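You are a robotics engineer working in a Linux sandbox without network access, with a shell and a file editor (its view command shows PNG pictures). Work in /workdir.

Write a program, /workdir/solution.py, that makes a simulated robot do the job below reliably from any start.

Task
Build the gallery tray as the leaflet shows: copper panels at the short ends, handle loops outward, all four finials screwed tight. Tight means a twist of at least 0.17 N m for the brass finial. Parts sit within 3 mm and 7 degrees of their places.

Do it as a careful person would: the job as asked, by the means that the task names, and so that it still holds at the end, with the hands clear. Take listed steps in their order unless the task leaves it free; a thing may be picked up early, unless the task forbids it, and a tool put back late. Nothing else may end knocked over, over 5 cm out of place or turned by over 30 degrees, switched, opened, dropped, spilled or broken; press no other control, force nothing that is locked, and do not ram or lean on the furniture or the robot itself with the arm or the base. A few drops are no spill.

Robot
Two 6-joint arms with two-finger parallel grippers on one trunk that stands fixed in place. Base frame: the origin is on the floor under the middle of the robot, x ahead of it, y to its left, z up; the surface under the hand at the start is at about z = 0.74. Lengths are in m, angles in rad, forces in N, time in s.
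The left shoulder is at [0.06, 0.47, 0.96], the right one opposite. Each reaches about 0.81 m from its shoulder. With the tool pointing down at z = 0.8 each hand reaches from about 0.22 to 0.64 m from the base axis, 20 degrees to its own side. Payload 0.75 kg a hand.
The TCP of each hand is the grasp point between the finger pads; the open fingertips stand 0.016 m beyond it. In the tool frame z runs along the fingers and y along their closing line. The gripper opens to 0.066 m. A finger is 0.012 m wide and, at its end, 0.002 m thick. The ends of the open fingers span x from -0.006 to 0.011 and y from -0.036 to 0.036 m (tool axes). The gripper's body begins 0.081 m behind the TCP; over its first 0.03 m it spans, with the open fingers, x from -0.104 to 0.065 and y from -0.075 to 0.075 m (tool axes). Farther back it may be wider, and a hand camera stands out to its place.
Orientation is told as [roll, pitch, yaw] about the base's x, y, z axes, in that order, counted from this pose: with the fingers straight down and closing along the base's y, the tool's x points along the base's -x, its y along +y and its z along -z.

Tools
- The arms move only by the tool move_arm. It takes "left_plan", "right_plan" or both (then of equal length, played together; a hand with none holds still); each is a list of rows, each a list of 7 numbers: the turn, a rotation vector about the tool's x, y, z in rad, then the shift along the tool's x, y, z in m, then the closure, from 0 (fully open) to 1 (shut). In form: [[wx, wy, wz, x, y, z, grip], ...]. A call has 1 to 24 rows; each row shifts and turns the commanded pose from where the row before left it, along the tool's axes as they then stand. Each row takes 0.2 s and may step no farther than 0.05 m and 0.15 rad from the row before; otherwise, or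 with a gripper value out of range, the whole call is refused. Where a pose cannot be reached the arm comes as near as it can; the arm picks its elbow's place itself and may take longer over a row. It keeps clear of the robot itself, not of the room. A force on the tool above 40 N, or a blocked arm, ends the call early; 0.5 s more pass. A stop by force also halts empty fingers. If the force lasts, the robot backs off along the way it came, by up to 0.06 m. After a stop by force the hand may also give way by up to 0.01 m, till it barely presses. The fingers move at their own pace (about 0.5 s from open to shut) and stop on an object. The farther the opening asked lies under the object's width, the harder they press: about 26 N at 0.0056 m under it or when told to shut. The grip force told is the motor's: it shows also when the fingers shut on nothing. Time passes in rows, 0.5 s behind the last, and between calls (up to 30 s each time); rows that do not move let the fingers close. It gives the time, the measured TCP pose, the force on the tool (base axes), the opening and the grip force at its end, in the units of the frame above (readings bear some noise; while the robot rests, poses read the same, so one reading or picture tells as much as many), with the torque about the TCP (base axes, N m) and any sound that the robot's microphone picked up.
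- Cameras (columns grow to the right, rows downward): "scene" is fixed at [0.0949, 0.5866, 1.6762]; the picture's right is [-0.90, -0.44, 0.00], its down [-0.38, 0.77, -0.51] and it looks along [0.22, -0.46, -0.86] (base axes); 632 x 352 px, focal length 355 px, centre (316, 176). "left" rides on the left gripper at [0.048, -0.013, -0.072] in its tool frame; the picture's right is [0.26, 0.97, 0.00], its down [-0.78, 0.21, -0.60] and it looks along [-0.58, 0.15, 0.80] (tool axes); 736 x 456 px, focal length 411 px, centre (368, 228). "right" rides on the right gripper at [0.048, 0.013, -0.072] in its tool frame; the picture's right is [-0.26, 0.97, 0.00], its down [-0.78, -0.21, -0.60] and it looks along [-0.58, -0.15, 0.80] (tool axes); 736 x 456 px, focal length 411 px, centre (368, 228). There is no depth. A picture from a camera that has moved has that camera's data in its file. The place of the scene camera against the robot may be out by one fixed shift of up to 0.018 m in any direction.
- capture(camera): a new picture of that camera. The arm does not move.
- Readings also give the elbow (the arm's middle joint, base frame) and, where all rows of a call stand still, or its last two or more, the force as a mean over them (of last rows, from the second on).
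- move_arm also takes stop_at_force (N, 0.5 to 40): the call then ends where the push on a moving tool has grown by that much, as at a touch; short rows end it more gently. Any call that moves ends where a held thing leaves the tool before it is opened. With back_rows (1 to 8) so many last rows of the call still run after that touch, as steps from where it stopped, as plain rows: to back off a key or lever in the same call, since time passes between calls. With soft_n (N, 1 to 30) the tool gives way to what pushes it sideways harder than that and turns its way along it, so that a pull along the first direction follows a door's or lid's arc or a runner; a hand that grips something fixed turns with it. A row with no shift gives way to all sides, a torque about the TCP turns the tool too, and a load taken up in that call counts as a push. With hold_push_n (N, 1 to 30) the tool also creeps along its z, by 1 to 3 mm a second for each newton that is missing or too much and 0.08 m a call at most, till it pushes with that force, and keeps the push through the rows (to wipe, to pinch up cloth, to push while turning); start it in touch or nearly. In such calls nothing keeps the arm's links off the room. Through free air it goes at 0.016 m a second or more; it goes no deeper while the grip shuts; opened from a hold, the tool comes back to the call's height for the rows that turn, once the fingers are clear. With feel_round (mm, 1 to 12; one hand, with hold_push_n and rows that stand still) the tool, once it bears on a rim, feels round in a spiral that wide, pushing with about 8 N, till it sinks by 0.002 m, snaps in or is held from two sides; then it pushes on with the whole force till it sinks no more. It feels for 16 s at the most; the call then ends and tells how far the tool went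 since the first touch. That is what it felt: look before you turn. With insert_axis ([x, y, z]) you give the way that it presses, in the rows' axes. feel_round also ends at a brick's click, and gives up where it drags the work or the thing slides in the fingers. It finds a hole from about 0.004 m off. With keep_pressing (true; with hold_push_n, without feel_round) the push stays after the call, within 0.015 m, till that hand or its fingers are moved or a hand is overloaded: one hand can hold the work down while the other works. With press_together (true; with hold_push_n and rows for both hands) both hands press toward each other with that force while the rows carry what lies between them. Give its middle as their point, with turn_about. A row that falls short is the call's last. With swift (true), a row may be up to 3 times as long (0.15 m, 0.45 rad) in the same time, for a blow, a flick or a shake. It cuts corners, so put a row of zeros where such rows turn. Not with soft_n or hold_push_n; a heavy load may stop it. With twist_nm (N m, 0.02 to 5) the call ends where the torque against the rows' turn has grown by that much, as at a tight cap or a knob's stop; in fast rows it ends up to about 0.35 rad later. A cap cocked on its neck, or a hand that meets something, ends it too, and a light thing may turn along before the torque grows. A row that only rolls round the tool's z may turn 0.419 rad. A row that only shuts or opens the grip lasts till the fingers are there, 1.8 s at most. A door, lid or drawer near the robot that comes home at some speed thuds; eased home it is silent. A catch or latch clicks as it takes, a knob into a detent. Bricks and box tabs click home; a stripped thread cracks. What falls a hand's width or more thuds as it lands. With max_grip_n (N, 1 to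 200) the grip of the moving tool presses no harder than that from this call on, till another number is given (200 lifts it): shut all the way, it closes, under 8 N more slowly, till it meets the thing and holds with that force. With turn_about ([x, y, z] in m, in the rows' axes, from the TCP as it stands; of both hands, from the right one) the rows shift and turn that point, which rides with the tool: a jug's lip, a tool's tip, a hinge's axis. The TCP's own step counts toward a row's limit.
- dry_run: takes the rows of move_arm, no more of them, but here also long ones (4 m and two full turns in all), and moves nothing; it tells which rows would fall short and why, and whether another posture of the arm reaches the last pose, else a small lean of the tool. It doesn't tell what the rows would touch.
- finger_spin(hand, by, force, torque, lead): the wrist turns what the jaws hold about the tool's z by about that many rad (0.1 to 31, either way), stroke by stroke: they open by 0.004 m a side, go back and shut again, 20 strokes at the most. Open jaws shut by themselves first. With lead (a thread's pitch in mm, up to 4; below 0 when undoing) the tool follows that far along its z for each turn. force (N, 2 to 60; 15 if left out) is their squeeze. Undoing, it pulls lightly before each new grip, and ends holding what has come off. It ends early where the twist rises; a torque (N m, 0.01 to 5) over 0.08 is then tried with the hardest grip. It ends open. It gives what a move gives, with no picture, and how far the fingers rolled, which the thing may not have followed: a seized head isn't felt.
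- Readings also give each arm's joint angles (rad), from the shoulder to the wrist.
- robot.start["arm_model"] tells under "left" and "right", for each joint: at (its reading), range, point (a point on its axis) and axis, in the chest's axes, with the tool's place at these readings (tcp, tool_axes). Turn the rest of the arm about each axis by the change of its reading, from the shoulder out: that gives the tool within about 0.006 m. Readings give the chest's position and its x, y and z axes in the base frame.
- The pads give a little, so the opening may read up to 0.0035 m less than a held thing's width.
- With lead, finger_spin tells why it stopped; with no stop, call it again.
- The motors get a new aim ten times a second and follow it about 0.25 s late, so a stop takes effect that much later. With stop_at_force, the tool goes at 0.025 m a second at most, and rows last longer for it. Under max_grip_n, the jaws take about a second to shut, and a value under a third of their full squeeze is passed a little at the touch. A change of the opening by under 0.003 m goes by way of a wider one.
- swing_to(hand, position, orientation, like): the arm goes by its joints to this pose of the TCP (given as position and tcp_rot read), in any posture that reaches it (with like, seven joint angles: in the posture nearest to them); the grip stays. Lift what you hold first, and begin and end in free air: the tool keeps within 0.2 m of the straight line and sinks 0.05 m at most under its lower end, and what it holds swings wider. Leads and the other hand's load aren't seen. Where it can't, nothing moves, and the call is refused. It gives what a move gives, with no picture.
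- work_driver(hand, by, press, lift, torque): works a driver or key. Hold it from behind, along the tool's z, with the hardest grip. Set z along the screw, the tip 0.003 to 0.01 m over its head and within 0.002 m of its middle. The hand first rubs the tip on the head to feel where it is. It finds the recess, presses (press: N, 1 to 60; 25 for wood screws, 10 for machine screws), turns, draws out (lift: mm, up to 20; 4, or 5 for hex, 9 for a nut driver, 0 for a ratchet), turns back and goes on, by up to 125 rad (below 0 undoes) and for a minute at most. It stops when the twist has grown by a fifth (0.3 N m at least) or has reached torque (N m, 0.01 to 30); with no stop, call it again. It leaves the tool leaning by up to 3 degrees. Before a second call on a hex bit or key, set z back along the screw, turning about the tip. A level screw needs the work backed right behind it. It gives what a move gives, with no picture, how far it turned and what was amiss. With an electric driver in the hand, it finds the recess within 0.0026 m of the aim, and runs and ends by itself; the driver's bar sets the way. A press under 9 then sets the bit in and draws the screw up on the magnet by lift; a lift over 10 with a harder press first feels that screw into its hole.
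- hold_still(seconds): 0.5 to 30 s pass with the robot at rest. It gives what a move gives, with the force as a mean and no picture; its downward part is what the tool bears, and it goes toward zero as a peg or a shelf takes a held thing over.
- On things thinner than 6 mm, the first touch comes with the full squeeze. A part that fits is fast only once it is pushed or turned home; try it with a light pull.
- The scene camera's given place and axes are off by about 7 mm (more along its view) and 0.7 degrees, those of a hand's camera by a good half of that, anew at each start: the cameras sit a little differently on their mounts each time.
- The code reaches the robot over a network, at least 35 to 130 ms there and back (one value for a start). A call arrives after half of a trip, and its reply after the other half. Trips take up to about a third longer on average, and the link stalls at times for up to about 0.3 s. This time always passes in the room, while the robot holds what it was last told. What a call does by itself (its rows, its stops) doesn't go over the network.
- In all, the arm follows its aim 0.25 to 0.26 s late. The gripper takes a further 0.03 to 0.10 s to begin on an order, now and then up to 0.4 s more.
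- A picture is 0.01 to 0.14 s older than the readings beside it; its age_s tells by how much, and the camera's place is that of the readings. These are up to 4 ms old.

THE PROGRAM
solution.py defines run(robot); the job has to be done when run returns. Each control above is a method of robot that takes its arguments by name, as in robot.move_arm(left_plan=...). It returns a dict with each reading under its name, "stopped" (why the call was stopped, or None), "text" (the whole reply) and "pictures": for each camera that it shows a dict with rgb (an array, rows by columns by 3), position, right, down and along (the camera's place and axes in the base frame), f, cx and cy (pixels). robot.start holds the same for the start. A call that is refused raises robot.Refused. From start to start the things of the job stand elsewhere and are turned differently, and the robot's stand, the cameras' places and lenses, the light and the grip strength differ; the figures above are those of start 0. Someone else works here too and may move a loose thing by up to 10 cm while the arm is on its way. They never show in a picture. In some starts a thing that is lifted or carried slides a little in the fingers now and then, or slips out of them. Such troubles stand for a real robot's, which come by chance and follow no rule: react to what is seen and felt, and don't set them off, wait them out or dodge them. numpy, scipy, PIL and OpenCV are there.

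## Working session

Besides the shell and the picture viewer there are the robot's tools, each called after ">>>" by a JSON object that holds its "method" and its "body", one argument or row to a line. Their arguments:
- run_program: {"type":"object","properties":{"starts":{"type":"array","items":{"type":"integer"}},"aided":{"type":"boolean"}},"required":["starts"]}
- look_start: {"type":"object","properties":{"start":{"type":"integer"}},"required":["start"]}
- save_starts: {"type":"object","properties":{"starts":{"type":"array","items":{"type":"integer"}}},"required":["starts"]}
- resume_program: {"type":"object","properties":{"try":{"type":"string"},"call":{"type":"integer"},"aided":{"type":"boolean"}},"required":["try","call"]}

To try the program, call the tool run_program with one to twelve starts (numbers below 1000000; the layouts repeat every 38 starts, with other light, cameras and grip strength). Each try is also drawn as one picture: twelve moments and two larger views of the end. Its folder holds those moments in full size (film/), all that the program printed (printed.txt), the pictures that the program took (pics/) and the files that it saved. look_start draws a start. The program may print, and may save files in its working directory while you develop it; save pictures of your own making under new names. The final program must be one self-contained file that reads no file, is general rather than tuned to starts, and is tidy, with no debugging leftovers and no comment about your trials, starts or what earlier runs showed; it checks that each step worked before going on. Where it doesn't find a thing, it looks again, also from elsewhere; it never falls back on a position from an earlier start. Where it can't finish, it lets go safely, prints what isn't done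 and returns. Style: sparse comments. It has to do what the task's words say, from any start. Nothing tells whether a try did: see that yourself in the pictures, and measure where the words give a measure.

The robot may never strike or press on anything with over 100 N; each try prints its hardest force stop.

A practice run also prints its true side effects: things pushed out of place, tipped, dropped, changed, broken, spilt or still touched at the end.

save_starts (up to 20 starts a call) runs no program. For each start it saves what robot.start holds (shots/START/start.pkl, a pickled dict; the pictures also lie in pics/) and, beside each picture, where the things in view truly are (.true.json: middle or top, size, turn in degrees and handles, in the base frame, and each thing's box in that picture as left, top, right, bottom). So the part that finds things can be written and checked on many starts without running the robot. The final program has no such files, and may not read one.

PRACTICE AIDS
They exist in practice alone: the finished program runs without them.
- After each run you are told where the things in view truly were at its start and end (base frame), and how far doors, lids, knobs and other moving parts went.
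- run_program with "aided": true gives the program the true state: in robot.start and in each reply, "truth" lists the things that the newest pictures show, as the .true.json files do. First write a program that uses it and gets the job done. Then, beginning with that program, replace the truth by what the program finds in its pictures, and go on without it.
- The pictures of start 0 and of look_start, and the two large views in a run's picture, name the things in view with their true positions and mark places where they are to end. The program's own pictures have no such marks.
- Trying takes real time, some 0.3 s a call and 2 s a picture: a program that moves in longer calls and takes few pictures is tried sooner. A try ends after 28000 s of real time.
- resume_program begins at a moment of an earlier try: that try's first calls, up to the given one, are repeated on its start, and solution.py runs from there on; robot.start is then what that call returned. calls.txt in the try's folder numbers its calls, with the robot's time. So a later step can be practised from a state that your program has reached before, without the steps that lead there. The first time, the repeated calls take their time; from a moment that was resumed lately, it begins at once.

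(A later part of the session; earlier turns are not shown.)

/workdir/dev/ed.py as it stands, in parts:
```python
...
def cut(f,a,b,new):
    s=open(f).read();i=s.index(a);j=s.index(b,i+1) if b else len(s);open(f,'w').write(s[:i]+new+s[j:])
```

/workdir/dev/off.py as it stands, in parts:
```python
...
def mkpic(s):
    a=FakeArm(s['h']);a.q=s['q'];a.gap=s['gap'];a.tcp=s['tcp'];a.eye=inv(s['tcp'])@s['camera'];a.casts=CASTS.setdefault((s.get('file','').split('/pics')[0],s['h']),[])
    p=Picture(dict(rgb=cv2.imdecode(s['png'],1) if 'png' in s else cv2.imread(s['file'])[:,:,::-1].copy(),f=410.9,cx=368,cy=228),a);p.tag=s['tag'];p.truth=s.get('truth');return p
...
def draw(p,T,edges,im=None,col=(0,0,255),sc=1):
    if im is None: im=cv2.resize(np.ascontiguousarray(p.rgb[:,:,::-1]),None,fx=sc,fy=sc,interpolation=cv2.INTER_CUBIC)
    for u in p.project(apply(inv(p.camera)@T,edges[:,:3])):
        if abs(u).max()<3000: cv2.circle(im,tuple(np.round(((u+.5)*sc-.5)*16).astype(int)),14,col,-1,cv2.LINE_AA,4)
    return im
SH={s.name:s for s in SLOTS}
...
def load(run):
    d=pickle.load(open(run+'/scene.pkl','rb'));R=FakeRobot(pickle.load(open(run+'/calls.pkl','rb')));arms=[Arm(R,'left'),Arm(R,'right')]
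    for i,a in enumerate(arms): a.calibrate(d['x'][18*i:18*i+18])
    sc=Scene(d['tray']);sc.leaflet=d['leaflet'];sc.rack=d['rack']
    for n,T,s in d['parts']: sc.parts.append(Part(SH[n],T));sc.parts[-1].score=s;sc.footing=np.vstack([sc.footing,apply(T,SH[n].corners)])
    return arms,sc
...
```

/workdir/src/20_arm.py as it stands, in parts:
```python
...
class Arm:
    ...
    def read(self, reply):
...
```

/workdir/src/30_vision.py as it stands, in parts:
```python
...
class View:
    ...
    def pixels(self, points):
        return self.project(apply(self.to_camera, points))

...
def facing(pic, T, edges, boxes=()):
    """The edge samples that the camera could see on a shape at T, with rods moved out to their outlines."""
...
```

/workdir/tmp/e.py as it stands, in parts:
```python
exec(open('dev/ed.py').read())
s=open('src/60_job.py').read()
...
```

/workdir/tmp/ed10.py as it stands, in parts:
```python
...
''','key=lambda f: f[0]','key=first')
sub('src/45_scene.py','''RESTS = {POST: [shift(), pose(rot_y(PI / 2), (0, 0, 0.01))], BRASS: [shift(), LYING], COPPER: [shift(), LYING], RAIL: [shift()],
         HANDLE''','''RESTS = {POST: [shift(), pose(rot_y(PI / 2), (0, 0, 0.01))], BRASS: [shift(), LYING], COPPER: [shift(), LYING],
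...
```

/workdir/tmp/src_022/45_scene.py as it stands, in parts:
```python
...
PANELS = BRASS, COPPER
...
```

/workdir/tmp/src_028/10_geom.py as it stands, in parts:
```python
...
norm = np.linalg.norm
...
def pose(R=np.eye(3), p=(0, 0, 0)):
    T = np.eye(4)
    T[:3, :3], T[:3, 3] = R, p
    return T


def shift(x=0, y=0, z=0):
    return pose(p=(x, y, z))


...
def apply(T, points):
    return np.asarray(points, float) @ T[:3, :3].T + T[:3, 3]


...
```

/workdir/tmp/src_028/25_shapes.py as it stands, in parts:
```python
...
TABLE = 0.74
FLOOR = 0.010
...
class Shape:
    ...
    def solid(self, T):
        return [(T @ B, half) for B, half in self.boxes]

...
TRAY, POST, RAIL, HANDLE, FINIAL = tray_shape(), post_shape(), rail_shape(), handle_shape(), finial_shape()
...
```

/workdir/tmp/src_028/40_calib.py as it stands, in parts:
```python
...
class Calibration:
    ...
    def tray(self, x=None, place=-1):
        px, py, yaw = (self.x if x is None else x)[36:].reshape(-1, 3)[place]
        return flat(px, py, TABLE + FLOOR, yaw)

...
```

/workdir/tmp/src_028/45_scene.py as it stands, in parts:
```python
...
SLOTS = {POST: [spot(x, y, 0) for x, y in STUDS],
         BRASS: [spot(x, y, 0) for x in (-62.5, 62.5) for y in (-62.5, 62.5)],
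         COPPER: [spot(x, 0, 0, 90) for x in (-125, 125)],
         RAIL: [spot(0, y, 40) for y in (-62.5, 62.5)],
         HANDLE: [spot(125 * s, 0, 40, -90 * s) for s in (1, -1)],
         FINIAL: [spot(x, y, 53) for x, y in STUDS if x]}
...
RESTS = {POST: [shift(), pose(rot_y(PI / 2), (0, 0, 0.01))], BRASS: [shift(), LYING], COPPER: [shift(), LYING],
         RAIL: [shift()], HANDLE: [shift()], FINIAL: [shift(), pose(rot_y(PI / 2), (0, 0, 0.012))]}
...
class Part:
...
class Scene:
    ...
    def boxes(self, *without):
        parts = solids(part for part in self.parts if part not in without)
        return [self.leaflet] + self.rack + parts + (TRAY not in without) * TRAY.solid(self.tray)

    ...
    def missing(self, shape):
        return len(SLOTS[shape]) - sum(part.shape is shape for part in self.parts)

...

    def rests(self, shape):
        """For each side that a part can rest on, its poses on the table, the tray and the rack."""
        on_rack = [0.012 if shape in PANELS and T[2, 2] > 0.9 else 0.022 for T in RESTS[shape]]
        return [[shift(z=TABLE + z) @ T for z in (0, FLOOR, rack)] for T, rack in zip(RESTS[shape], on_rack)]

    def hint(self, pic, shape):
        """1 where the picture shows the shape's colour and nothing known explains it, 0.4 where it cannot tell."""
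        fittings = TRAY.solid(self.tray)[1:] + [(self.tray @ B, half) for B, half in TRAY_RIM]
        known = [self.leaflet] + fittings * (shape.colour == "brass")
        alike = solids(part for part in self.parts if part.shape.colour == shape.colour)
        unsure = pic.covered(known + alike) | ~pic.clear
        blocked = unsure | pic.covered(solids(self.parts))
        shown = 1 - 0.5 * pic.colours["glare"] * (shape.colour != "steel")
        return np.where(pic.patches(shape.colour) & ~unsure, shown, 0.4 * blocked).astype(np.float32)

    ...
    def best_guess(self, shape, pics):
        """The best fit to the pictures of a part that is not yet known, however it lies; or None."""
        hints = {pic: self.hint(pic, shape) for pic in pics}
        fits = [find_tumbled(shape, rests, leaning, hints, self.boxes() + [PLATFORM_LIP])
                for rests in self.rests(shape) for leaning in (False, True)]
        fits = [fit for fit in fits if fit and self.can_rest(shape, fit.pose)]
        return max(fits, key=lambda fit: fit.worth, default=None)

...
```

View /workdir/tmp/a.png

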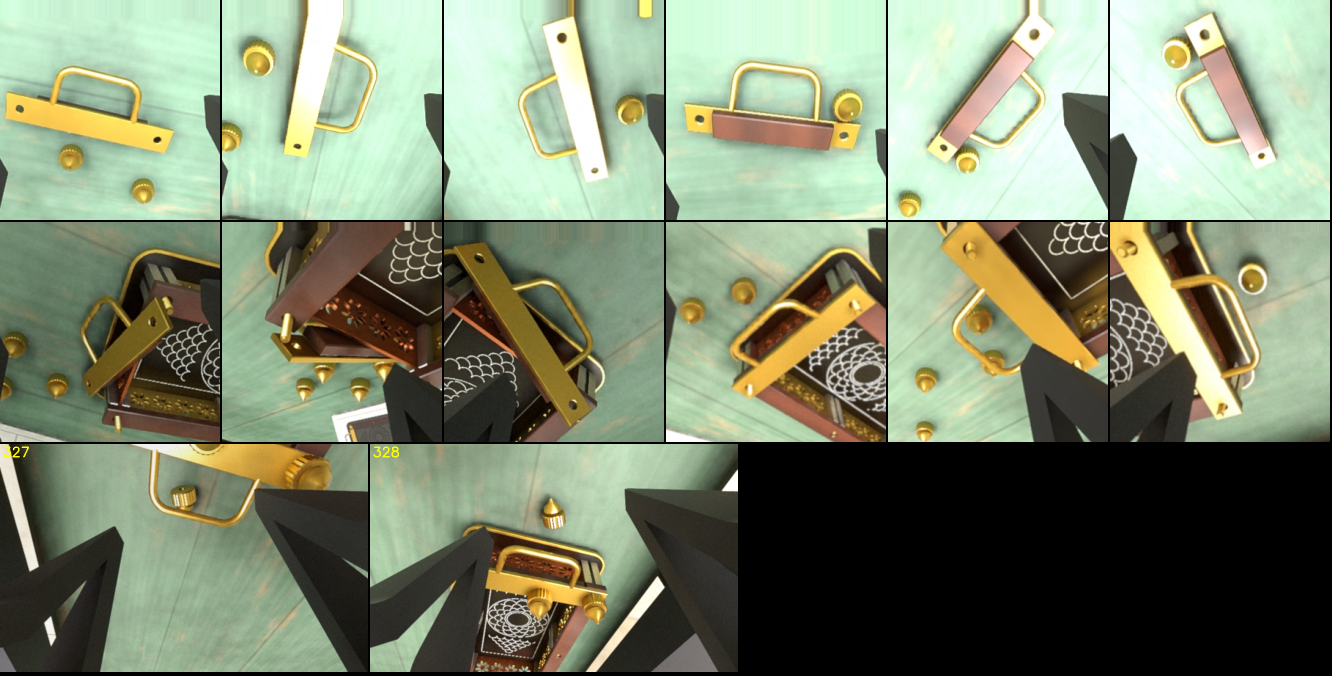

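```bash
cd /workdir; export OMP_NUM_THREADS=1; cat > tmp/k2.py <<'EOF'
exec(open('dev/off.py').read())
def log(*a): pass
CS=pickle.load(open('tmp/insp.pkl','rb'))
def idx(run,call): return next(i for i,c in enumerate(CS) if c['run'].endswith('t%d'%run) and c['call']==call)
for run,call,P in ((1157,1026,(.326,-.014,.818)),(1171,941,(.374,.208,.818)),(1160,807,(.38,-.114,.818))): CS[idx(run,call)]['want'].append(('finial',np.array(P),3))
def case(i):
    c=CS[i];sc=Scene(c['tray']);sc.leaflet,sc.rack=c['leaflet'],c['rack']
    for n,T,seated in c['parts']:
        p=Part(SH[n],T);sc.parts.append(p)
        if seated: p.slot=min(SLOTS[p.shape],key=lambda S:norm(apply(sc.tray@S,p.shape.middle)-p.middle));p.tight=True
    return sc,[mkpic(s) for s in c['G']]
def targets(i):
    c=CS[i];t=[(n,P) for n,P,v in c['want'] if v>1]
    return t+[(n,P) for n,P,w in c['found'] if not any(m==n and norm(P-Q)<.015 for m,Q in t)]
def test(i):
    sc,pics=case(i);c=CS[i];T=targets(i);out=[]
    for sh in SLOTS:
        if sc.missing(sh):
            f=sc.best_guess(sh,pics);W=[P for n,P in T if n==sh.name];M=apply(f.pose,sh.middle) if f else np.zeros(3)
            out.append((i,c['run'][-4:],c['call'],sh.name,bool(W),round(f.worth) if f else 0,int(min([norm(M-P) for P in W]+[.999])*1e3),(M*1e3).astype(int).tolist()))
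    return out
if __name__=='__main__' and sys.argv[0].endswith('k2.py'):
    from multiprocessing import Pool
    R=[r for o in Pool(2).map(test,eval(sys.argv[1]),1) for r in o]
    if len(sys.argv)>2: pickle.dump(R,open(sys.argv[2],'wb'))
    for r in R:
        if len(sys.argv)<3 or (r[4] and (r[5]<55 or r[6]>14)) or (not r[4] and r[5]>32): print(*r)
EOF
cat > tmp/sel.txt <<'EOF'
[idx(*a) for a in ((1157,1026),(1171,941),(1160,807),(1157,793),(1157,803),(1143,723),(1143,810),(1154,824),(1145,776),(1145,539),(1140,803),(1140,415),(1028,704),(1032,554),(1149,830))]
EOF
time python3 tmp/k2.py "$(cat tmp/sel.txt)"; python3 - <<'EOF'
exec(open('dev/ed.py').read())
cut('src/45_scene.py','    def rests(','    def hint(','''    def rests(self, shape):
        """For each side that a part can rest on, its poses on the table, the tray, the rack and what is built."""
        tops = {POST: 0.04, RAIL: 0.049, HANDLE: 0.053}
        built = {FLOOR + tops.get(part.shape, 0) for part in self.parts if part.slot is not None}
        on_rack = [0.012 if shape in PANELS and T[2, 2] > 0.9 else 0.022 for T in RESTS[shape]]
        return [[shift(z=TABLE + z) @ T for z in (0, rack, *built | {0, FLOOR})]
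                for T, rack in zip(RESTS[shape], on_rack)]

''')
EOF
python3 tmp/k2.py "$(cat tmp/sel.txt)"
```

```text
359 1157 1026 finial True 10 138 [294, 114, 775]
406 1171 941 finial True 22 7 [379, 203, 819]
369 1160 807 finial True 40 90 [413, -161, 749]
356 1157 793 handle True -3 17 [372, -33, 790]
357 1157 803 handle True 5 154 [413, 99, 774]
182 1143 723 handle True 4 28 [377, -111, 777]
188 1143 810 handle True 10 28 [387, -117, 776]
337 1154 824 handle True 2 37 [430, -153, 781]
252 1145 776 rail True 60 11 [423, 0, 803]
248 1145 539 brass panel False 6 999 [537, 68, 766]
248 1145 539 rail True 18 4 [610, 28, 744]
173 1140 803 brass panel True 27 1 [523, 131, 741]
173 1140 803 rail True 166 1 [515, 96, 747]
166 1140 415 brass panel True 17 7 [540, 131, 741]
15 1028 704 brass panel True 17 156 [549, 406, 784]
20 1032 554 copper panel True 186 3 [330, -165, 747]
318 1149 830 post True 47 1 [545, 263, 759]
359 1157 1026 finial True 18 8 [331, -7, 817]
406 1171 941 finial True 22 7 [379, 203, 819]
369 1160 807 finial True 40 90 [413, -161, 749]
356 1157 793 handle True 71 7 [372, -39, 800]
357 1157 803 handle True 95 7 [373, -39, 801]
182 1143 723 handle True 93 3 [375, -125, 801]
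188 1143 810 handle True 152 2 [375, -125, 801]
337 1154 824 handle True 2 37 [430, -153, 781]
252 1145 776 rail True 60 11 [423, 0, 803]
248 1145 539 brass panel False 6 999 [537, 68, 766]
248 1145 539 rail True 18 4 [610, 28, 744]
173 1140 803 brass panel True 28 1 [523, 131, 741]
173 1140 803 rail True 166 1 [515, 96, 747]
166 1140 415 brass panel True 16 7 [540, 131, 741]
15 1028 704 brass panel True 17 156 [549, 406, 784]
20 1032 554 copper panel True 186 3 [330, -165, 747]
318 1149 830 post True 5 215 [433, 77, 749]
real	0m21.341s
user	0m40.754s
sys	0m0.612s
```

```bash
cd /workdir; export OMP_NUM_THREADS=1; cat > tmp/k3.py <<'EOF'
exec(open('tmp/k2.py').read())
rows=[]
for a in eval(sys.argv[1]):
    i=idx(*a[:2]);sc,pics=case(i);n,P=targets(i)[a[2] if a[2:] else 0];sh=SH[n];f=sc.best_guess(sh,pics);ims=[]
    if f: print(a,n,'worth %d count %d match %.2f surplus %d seen %.2f'%(f.worth,f.count,f.match,f.surplus,f.seen),apply(f.pose,sh.middle)*1e3,f.pose[2,:3])
    r=130 if sh.half.max()<.03 else 300
    for p in pics:
        h=np.dstack([sc.hint(p,sh)*255]*3).astype(np.uint8);im=np.ascontiguousarray(p.rgb[:,:,::-1])
        if f: h=draw(p,f.pose,facing(p,f.pose,sh.edges,sc.boxes()+sh.solid(f.pose)),h)
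        ims+=[cv2.resize(cv2.getRectSubPix(x,(r,r),tuple(p.pixels(P).tolist())),(200,200),interpolation=cv2.INTER_AREA if r>200 else cv2.INTER_CUBIC) for x in (im,h)]
    rows.append(hs(ims))
cv2.imwrite('tmp/a.png',vs(rows))
EOF
python3 tmp/k3.py "[(1157,1026),(1171,941),(1160,807),(1154,824),(1145,539)]"
```

```text
(1157, 1026) finial worth 17 count 99 match 0.51 surplus 35 seen 0.67 [331.69  -7.63 817.07] [-0.  0.  1.]
(1171, 941) finial worth 19 count 137 match 0.47 surplus 40 seen 0.95 [379.3  203.38 819.02] [ 0.05 -0.09  0.99]
(1160, 807) finial worth 41 count 129 match 0.72 surplus 70 seen 1.00 [ 412.96 -161.85  749.11] [-0.29  0.67 -0.68]
(1154, 824) handle worth -16 count 117 match 0.27 surplus -26 seen 0.97 [ 424.69 -183.39  761.03] [-0.  0.  1.]
(1145, 539) rail worth 21 count 239 match 0.40 surplus 39 seen 0.88 [610.06  28.67 744.43] [0. 0. 1.]
```

View /workdir/tmp/a.png

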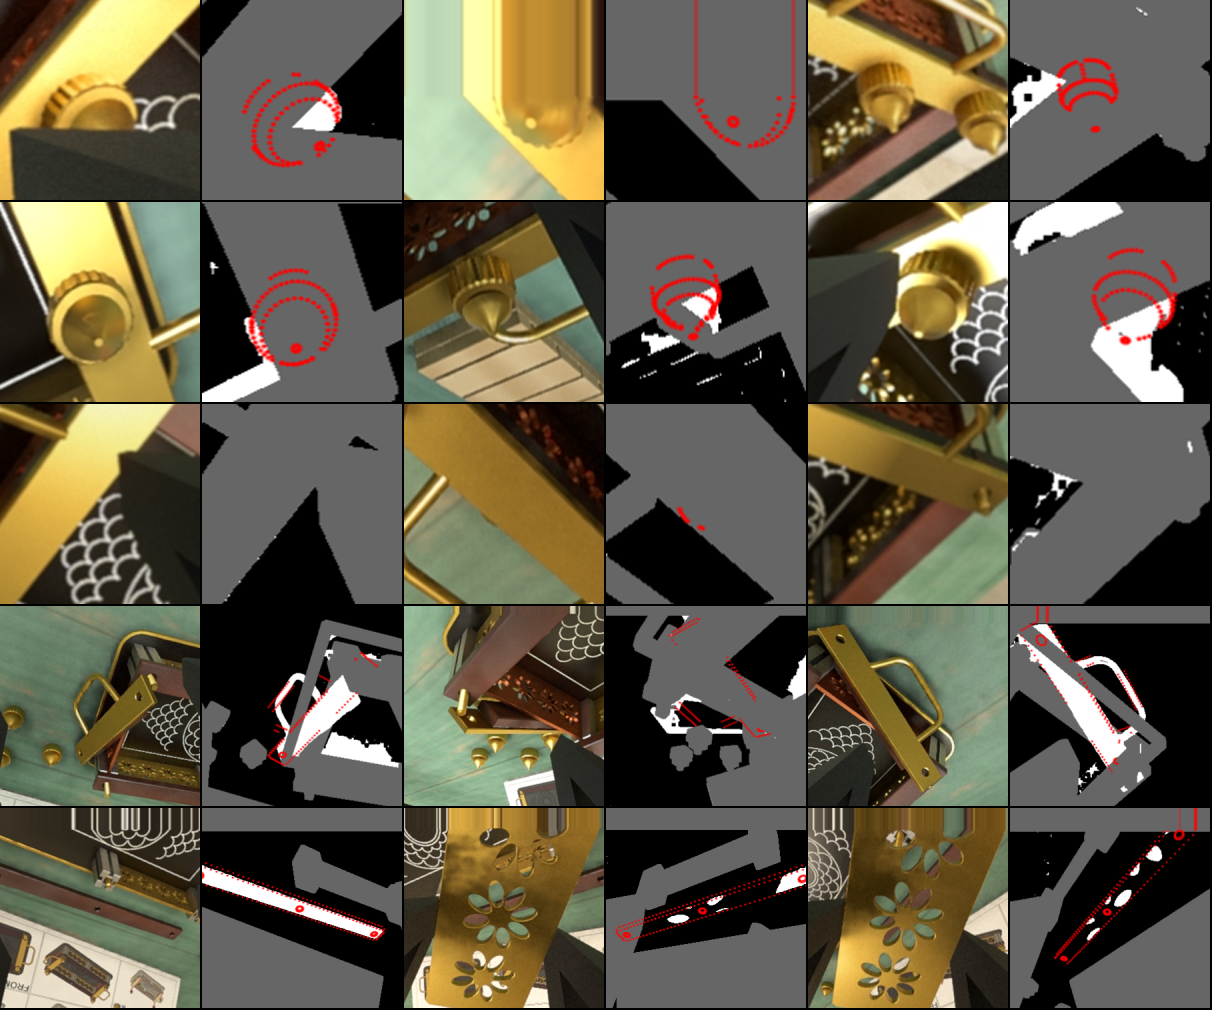

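```bash
cd /workdir && ls && cmp solution.py tmp/final_024.py && echo "solution is final_024" && wc -l src/*.py && ls runs | tail -15
```

```text
__pycache__
dev
pics
runs
shots
solution.py
src
start0
tmp
solution is final_024
   146 src/10_geom.py
   206 src/20_arm.py
   178 src/25_shapes.py
   399 src/30_vision.py
   126 src/40_calib.py
   225 src/45_scene.py
   311 src/50_plan.py
    98 src/60_job.py
   122 src/65_see.py
   338 src/70_handle.py
   146 src/80_build.py
  2295 total
027_start241
027_start248
027_start249
028_start1140
028_start1143
028_start1145
028_start1149
028_start1150
028_start1154
028_start1157
028_start1160
028_start1163
028_start1167
028_start1171
028_start1176
```

```bash
cd /workdir && cat src/45_scene.py
```

```text
# ---------------------------------------------------------------- what stands where

def spot(x, y, z, yaw=0):
    return flat(x * MM, y * MM, z * MM, yaw * DEG)


# The places in the tray's frame, in the leaflet's order.
SLOTS = {POST: [spot(x, y, 0) for x, y in STUDS],
         BRASS: [spot(x, y, 0) for x in (-62.5, 62.5) for y in (-62.5, 62.5)],
         COPPER: [spot(x, 0, 0, 90) for x in (-125, 125)],
         RAIL: [spot(0, y, 40) for y in (-62.5, 62.5)],
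         HANDLE: [spot(125 * s, 0, 40, -90 * s) for s in (1, -1)],
         FINIAL: [spot(x, y, 53) for x, y in STUDS if x]}
IN_RACK = shift(z=TABLE + 0.012)
LYING = pose(rot_x(PI / 2), (0, 0, 0.0015))
RESTS = {POST: [shift(), pose(rot_y(PI / 2), (0, 0, 0.01))], BRASS: [shift(), LYING], COPPER: [shift(), LYING],
         RAIL: [shift()], HANDLE: [shift()], FINIAL: [shift(), pose(rot_y(PI / 2), (0, 0, 0.012))]}
PLATFORM = [box(300, 700, 0, 836, -120), box(100, 100, 0, 870, 65, 470), box(100, 100, 0, 870, 65, -470)]
PLATFORM_LIP = box(300, 700, 776, 836, -120)
TRAY_RIM = [side for s in (1, -1) for side in (box(147, 3, -10, 0, y=83 * s), box(3, 84, -10, 0, x=146 * s))]
TABLE_TOP = box(1000, 1000, 0, TABLE / MM)


def leaflet_box(T, width=210):
    return T @ pose(rot_y(30 * DEG)) @ shift(0.1, 0, 0.15), np.array([100, width, 150]) * MM


def find_leaflet(pics, tray):
    """The middle of the leaflet's lower edge: behind it the pictures show paper, before it none."""
    cell, half, middle = 0.005, np.array([0.2, 0.55]), tray[:2, 3] + [0.3, 0]
    paper, seen = (sum(pic.from_above((pic.clear & (pic.colours["paper"] | all_)).astype(np.float32),
                                      shift(*middle, TABLE), half, cell) for pic in pics) for all_ in (False, True))
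    share = (paper - 0.4 * seen) / (seen + 0.3)
    cells, found = grid(range(-260, 261, 5), range(-260, 261, 5), [0])[:, [1, 0, 2]], []
    for yaw in np.arange(-40, 41, 2) * DEG:
        x, y, _ = (cells @ rot_z(yaw)).T.reshape(3, 105, 105)
        stamp = (np.abs(x) < 0.025) * (np.abs(y) < 0.245) * np.where((x > 0) & (np.abs(y) < 0.21), 1.0, -1.0)
        _, score, _, where = cv2.minMaxLoc(cv2.filter2D(share, -1, stamp, borderType=cv2.BORDER_CONSTANT))
        found.append((score / np.abs(stamp).sum(), flat(*(middle - half + np.array(where) * cell), TABLE, yaw)))
    score, T = max(found, key=first)
    return T if score > 0.17 else None


def clearance(points, radii, boxes):
    """The smallest gap between some balls and some boxes, up to 3 cm."""
    if not boxes:
        return 0.03
    middle = (points.max(0) + points.min(0)) / 2
    local, half = in_boxes(middle[None], boxes)
    extent = (norm(points - middle, axis=1) + radii).max()
    near = norm(np.maximum(np.abs(local) - half, 0), axis=2)[:, 0] < extent + 0.03
    if not near.any():
        return 0.03
    local, half = in_boxes(points, list(itertools.compress(boxes, near)))
    return min(0.03, (norm(np.maximum(np.abs(local) - half, 0), axis=2) - radii).min())


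def support(pics, things):
    """How well all pictures agree that these things, each a shape and a pose, are there."""
    scores, weights = np.zeros(len(things)), np.full(len(things), 0.3)
    for pic, (i, (shape, T)) in itertools.product(pics, enumerate(things)):
        marks = shape.marks_at(T)
        seen = pic.shows(apply(T, marks)).mean() ** 2 * min(1, 0.3 / apart(pic.camera, T)) ** 2
        if seen > 0.1:
            colour = colour_scores(pic, T[None], shape, marks)[0]
            scores[i] += seen * colour * (colour + edge_scores(pic, T[None], shape.sharp_edges, 1.5)[0])
            weights[i] += seen
    return scores / weights


class Part:
    def __init__(self, shape, T):
        self.shape, self.pose, self.slot, self.tight = shape, T, None, False

    @property
    def middle(self):
        return apply(self.pose, self.shape.middle)


def solids(parts):
    return [b for part in parts for b in part.shape.solid(part.pose)]


class Scene:
    def __init__(self, tray):
        self.tray, self.parts, self.rack, self.leads = tray, [], [], []
        self.footing = apply(tray, TRAY.corners)
        self.leaflet = leaflet_box(shift(tray[0, 3] + 0.18, 0, TABLE), 700)

    def boxes(self, *without):
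        parts = solids(part for part in self.parts if part not in without)
        return [self.leaflet] + self.rack + parts + (TRAY not in without) * TRAY.solid(self.tray)

    def screens(self):
        return PLATFORM[1:] + [PLATFORM_LIP, self.leaflet]

    def loose(self, *shapes):
        return [part for part in self.parts if part.shape in shapes and part.slot is None]

    def missing(self, shape):
        return len(SLOTS[shape]) - sum(part.shape is shape for part in self.parts)

    def lose(self, part):
        """Strikes off a part; where it was is a lead for the search."""
        if part in self.parts:
            self.parts.remove(part)
            self.leads.append(part.middle)

    def open_slots(self, shape):
        return [S for S in SLOTS[shape] if not any(part.slot is S for part in self.parts)]

    def slack_finials(self):
        return [part for part in self.parts if part.shape is FINIAL and part.slot is not None and not part.tight]

    def work_left(self, shape):
        return len(self.open_slots(shape)) + len(self.slack_finials()) * (shape is FINIAL)

    def seat_of(self, shape, T):
        """The open slot that a part at T sits in, if any. A finial may still stand on top of its thread."""
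        for S, turn in itertools.product(self.open_slots(shape), shape.alike):
            off = inv(self.tray @ S) @ T @ turn
            miss = apply(off, shape.middle) - shape.middle
            if shape is FINIAL:
                miss[2] -= np.clip(miss[2], 0, 0.008)
            if norm(miss) < 0.0035 and angle(off, np.eye(3)) < (0.4 if shape is FINIAL else 0.003 / shape.half[0]):
                return S
        return None

    def neighbours(self, part, T, reach):
        """The other loose parts that are within reach of the part at T."""
        outline = apply(T, part.shape.edges[:, :3])
        return [other for other in self.loose(*SLOTS)
                if other is not part and clearance(outline, 0, solids([other])) < reach]

    def over_tray(self, points):
        return (np.abs(apply(inv(self.tray), points)[..., :2]) < TRAY.half[:2]).all(-1)

    def on_table(self, points):
        """Whether the points lie among the places where things have stood."""
        hull = cv2.convexHull((self.footing[:, :2] / MM).astype(np.float32))
        return all(cv2.pointPolygonTest(hull, (p[:2] / MM).tolist(), True) > -10 for p in points)

    def riders(self):
        return [part for part in self.parts if self.over_tray(part.middle)]

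    def anchored(self, T):
        """A function that gives the pose T; if that is over the tray, it moves along with it."""
        seat, on_tray = inv(self.tray) @ T, self.over_tray(T[:3, 3])
        return lambda: self.tray @ seat if on_tray else T

    def move_tray(self, T):
        for part in self.riders():
            part.pose = T @ inv(self.tray) @ part.pose
        self.tray = T

    def gather(self, pics, sightings):
        """Adds the missing parts from sightings (shape, fit), the best borne out first."""
        things = [(shape, fit.pose) for shape, fit in sightings]
        scores = support(pics, things) + [fit.match * fit.seen / 2 for _, fit in sightings]
        for score, (shape, T) in sorted(zip(scores, things), key=first, reverse=True):
            inside = apply(T, np.vstack([shape.marks, shape.edges[::4, :3]]))
            if score > 0.7 and self.missing(shape) and clearance(inside, 0, solids(self.parts)) > 0.001:
                self.parts.append(Part(shape, T))
                self.footing = np.vstack([self.footing, apply(T, shape.corners)])
                self.parts[-1].score = score  # DEV

    def sight(self, pic, shape):
        """The parts of a shape that a picture shows laid out ready."""
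        def allowed(middles):
            return ~self.over_tray(middles) & ~pic.hidden(middles, [self.leaflet])

        rest = IN_RACK if shape in PANELS else shift(z=TABLE)
        return [(shape, fit) for fit in detect(pic, shape, self.hint(pic, shape) > 0.45, rest, self.boxes(), allowed)]

    def rests(self, shape):
        """For each side that a part can rest on, its poses on the table, the tray, the rack and what is built."""
        tops = {POST: 0.04, RAIL: 0.049, HANDLE: 0.053}
        built = {FLOOR + tops.get(part.shape, 0) for part in self.parts if part.slot is not None}
        on_rack = [0.012 if shape in PANELS and T[2, 2] > 0.9 else 0.022 for T in RESTS[shape]]
        return [[shift(z=TABLE + z) @ T for z in (0, rack, *built | {0, FLOOR})]
                for T, rack in zip(RESTS[shape], on_rack)]

    def hint(self, pic, shape):
        """1 where the picture shows the shape's colour and nothing known explains it, 0.4 where it cannot tell."""
        fittings = TRAY.solid(self.tray)[1:] + [(self.tray @ B, half) for B, half in TRAY_RIM]
        known = [self.leaflet] + fittings * (shape.colour == "brass")
        alike = solids(part for part in self.parts if part.shape.colour == shape.colour)
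        unsure = pic.covered(known + alike) | ~pic.clear
        blocked = unsure | pic.covered(solids(self.parts))
        shown = 1 - 0.5 * pic.colours["glare"] * (shape.colour != "steel")
        return np.where(pic.patches(shape.colour) & ~unsure, shown, 0.4 * blocked).astype(np.float32)

    def can_rest(self, shape, T):
        """Whether a part at T would touch something without being inside it."""
        boxes, outline = self.boxes() + [TABLE_TOP], apply(T, np.vstack([shape.corners, shape.edges[:, :3]]))
        return self.seat_of(shape, T) is not None or (
            clearance(apply(T, [shape.middle]) + 0.003 * Z, 0, boxes) > 0.0015 and clearance(outline, 0, boxes) < 0.005)

    def best_guess(self, shape, pics):
        """The best fit to the pictures of a part that is not yet known, however it lies; or None."""
        hints = {pic: self.hint(pic, shape) for pic in pics}
        fits = [find_tumbled(shape, rests, leaning, hints, self.boxes() + [PLATFORM_LIP])
                for rests in self.rests(shape) for leaning in (False, True)]
        fits = [fit for fit in fits if fit and self.can_rest(shape, fit.pose)]
        return max(fits, key=lambda fit: fit.worth, default=None)

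    def recover(self, pics):
        """Adds the missing parts that pictures of one spot from several sides show."""
        for shape in SLOTS:
            while self.missing(shape) and (fit := self.best_guess(shape, pics)) and fit.worth > 45:
                part = Part(shape, fit.pose)
                part.slot = self.seat_of(shape, fit.pose)
                if part.slot is not None:
                    part.pose = self.tray @ part.slot
                self.parts.append(part)
                log('    found', shape.name, fit.worth, fit.match, apply(fit.pose, shape.middle) * 1e3, np.abs(fit.pose[2, :3]) * 10, 'SEATED' * (part.slot is not None))

    def find_rack(self):
        poses = [part.pose for part in self.loose(*PANELS)]
        for T in poses[:1]:
            x, y, _ = apply(inv(T), [P[:3, 3] for P in poses]).T / MM
            B, half = box(36, np.ptp(y) / 2 + 20, -12, 10, x.mean(), y.mean())
            self.rack = [(T @ B, half)]
```

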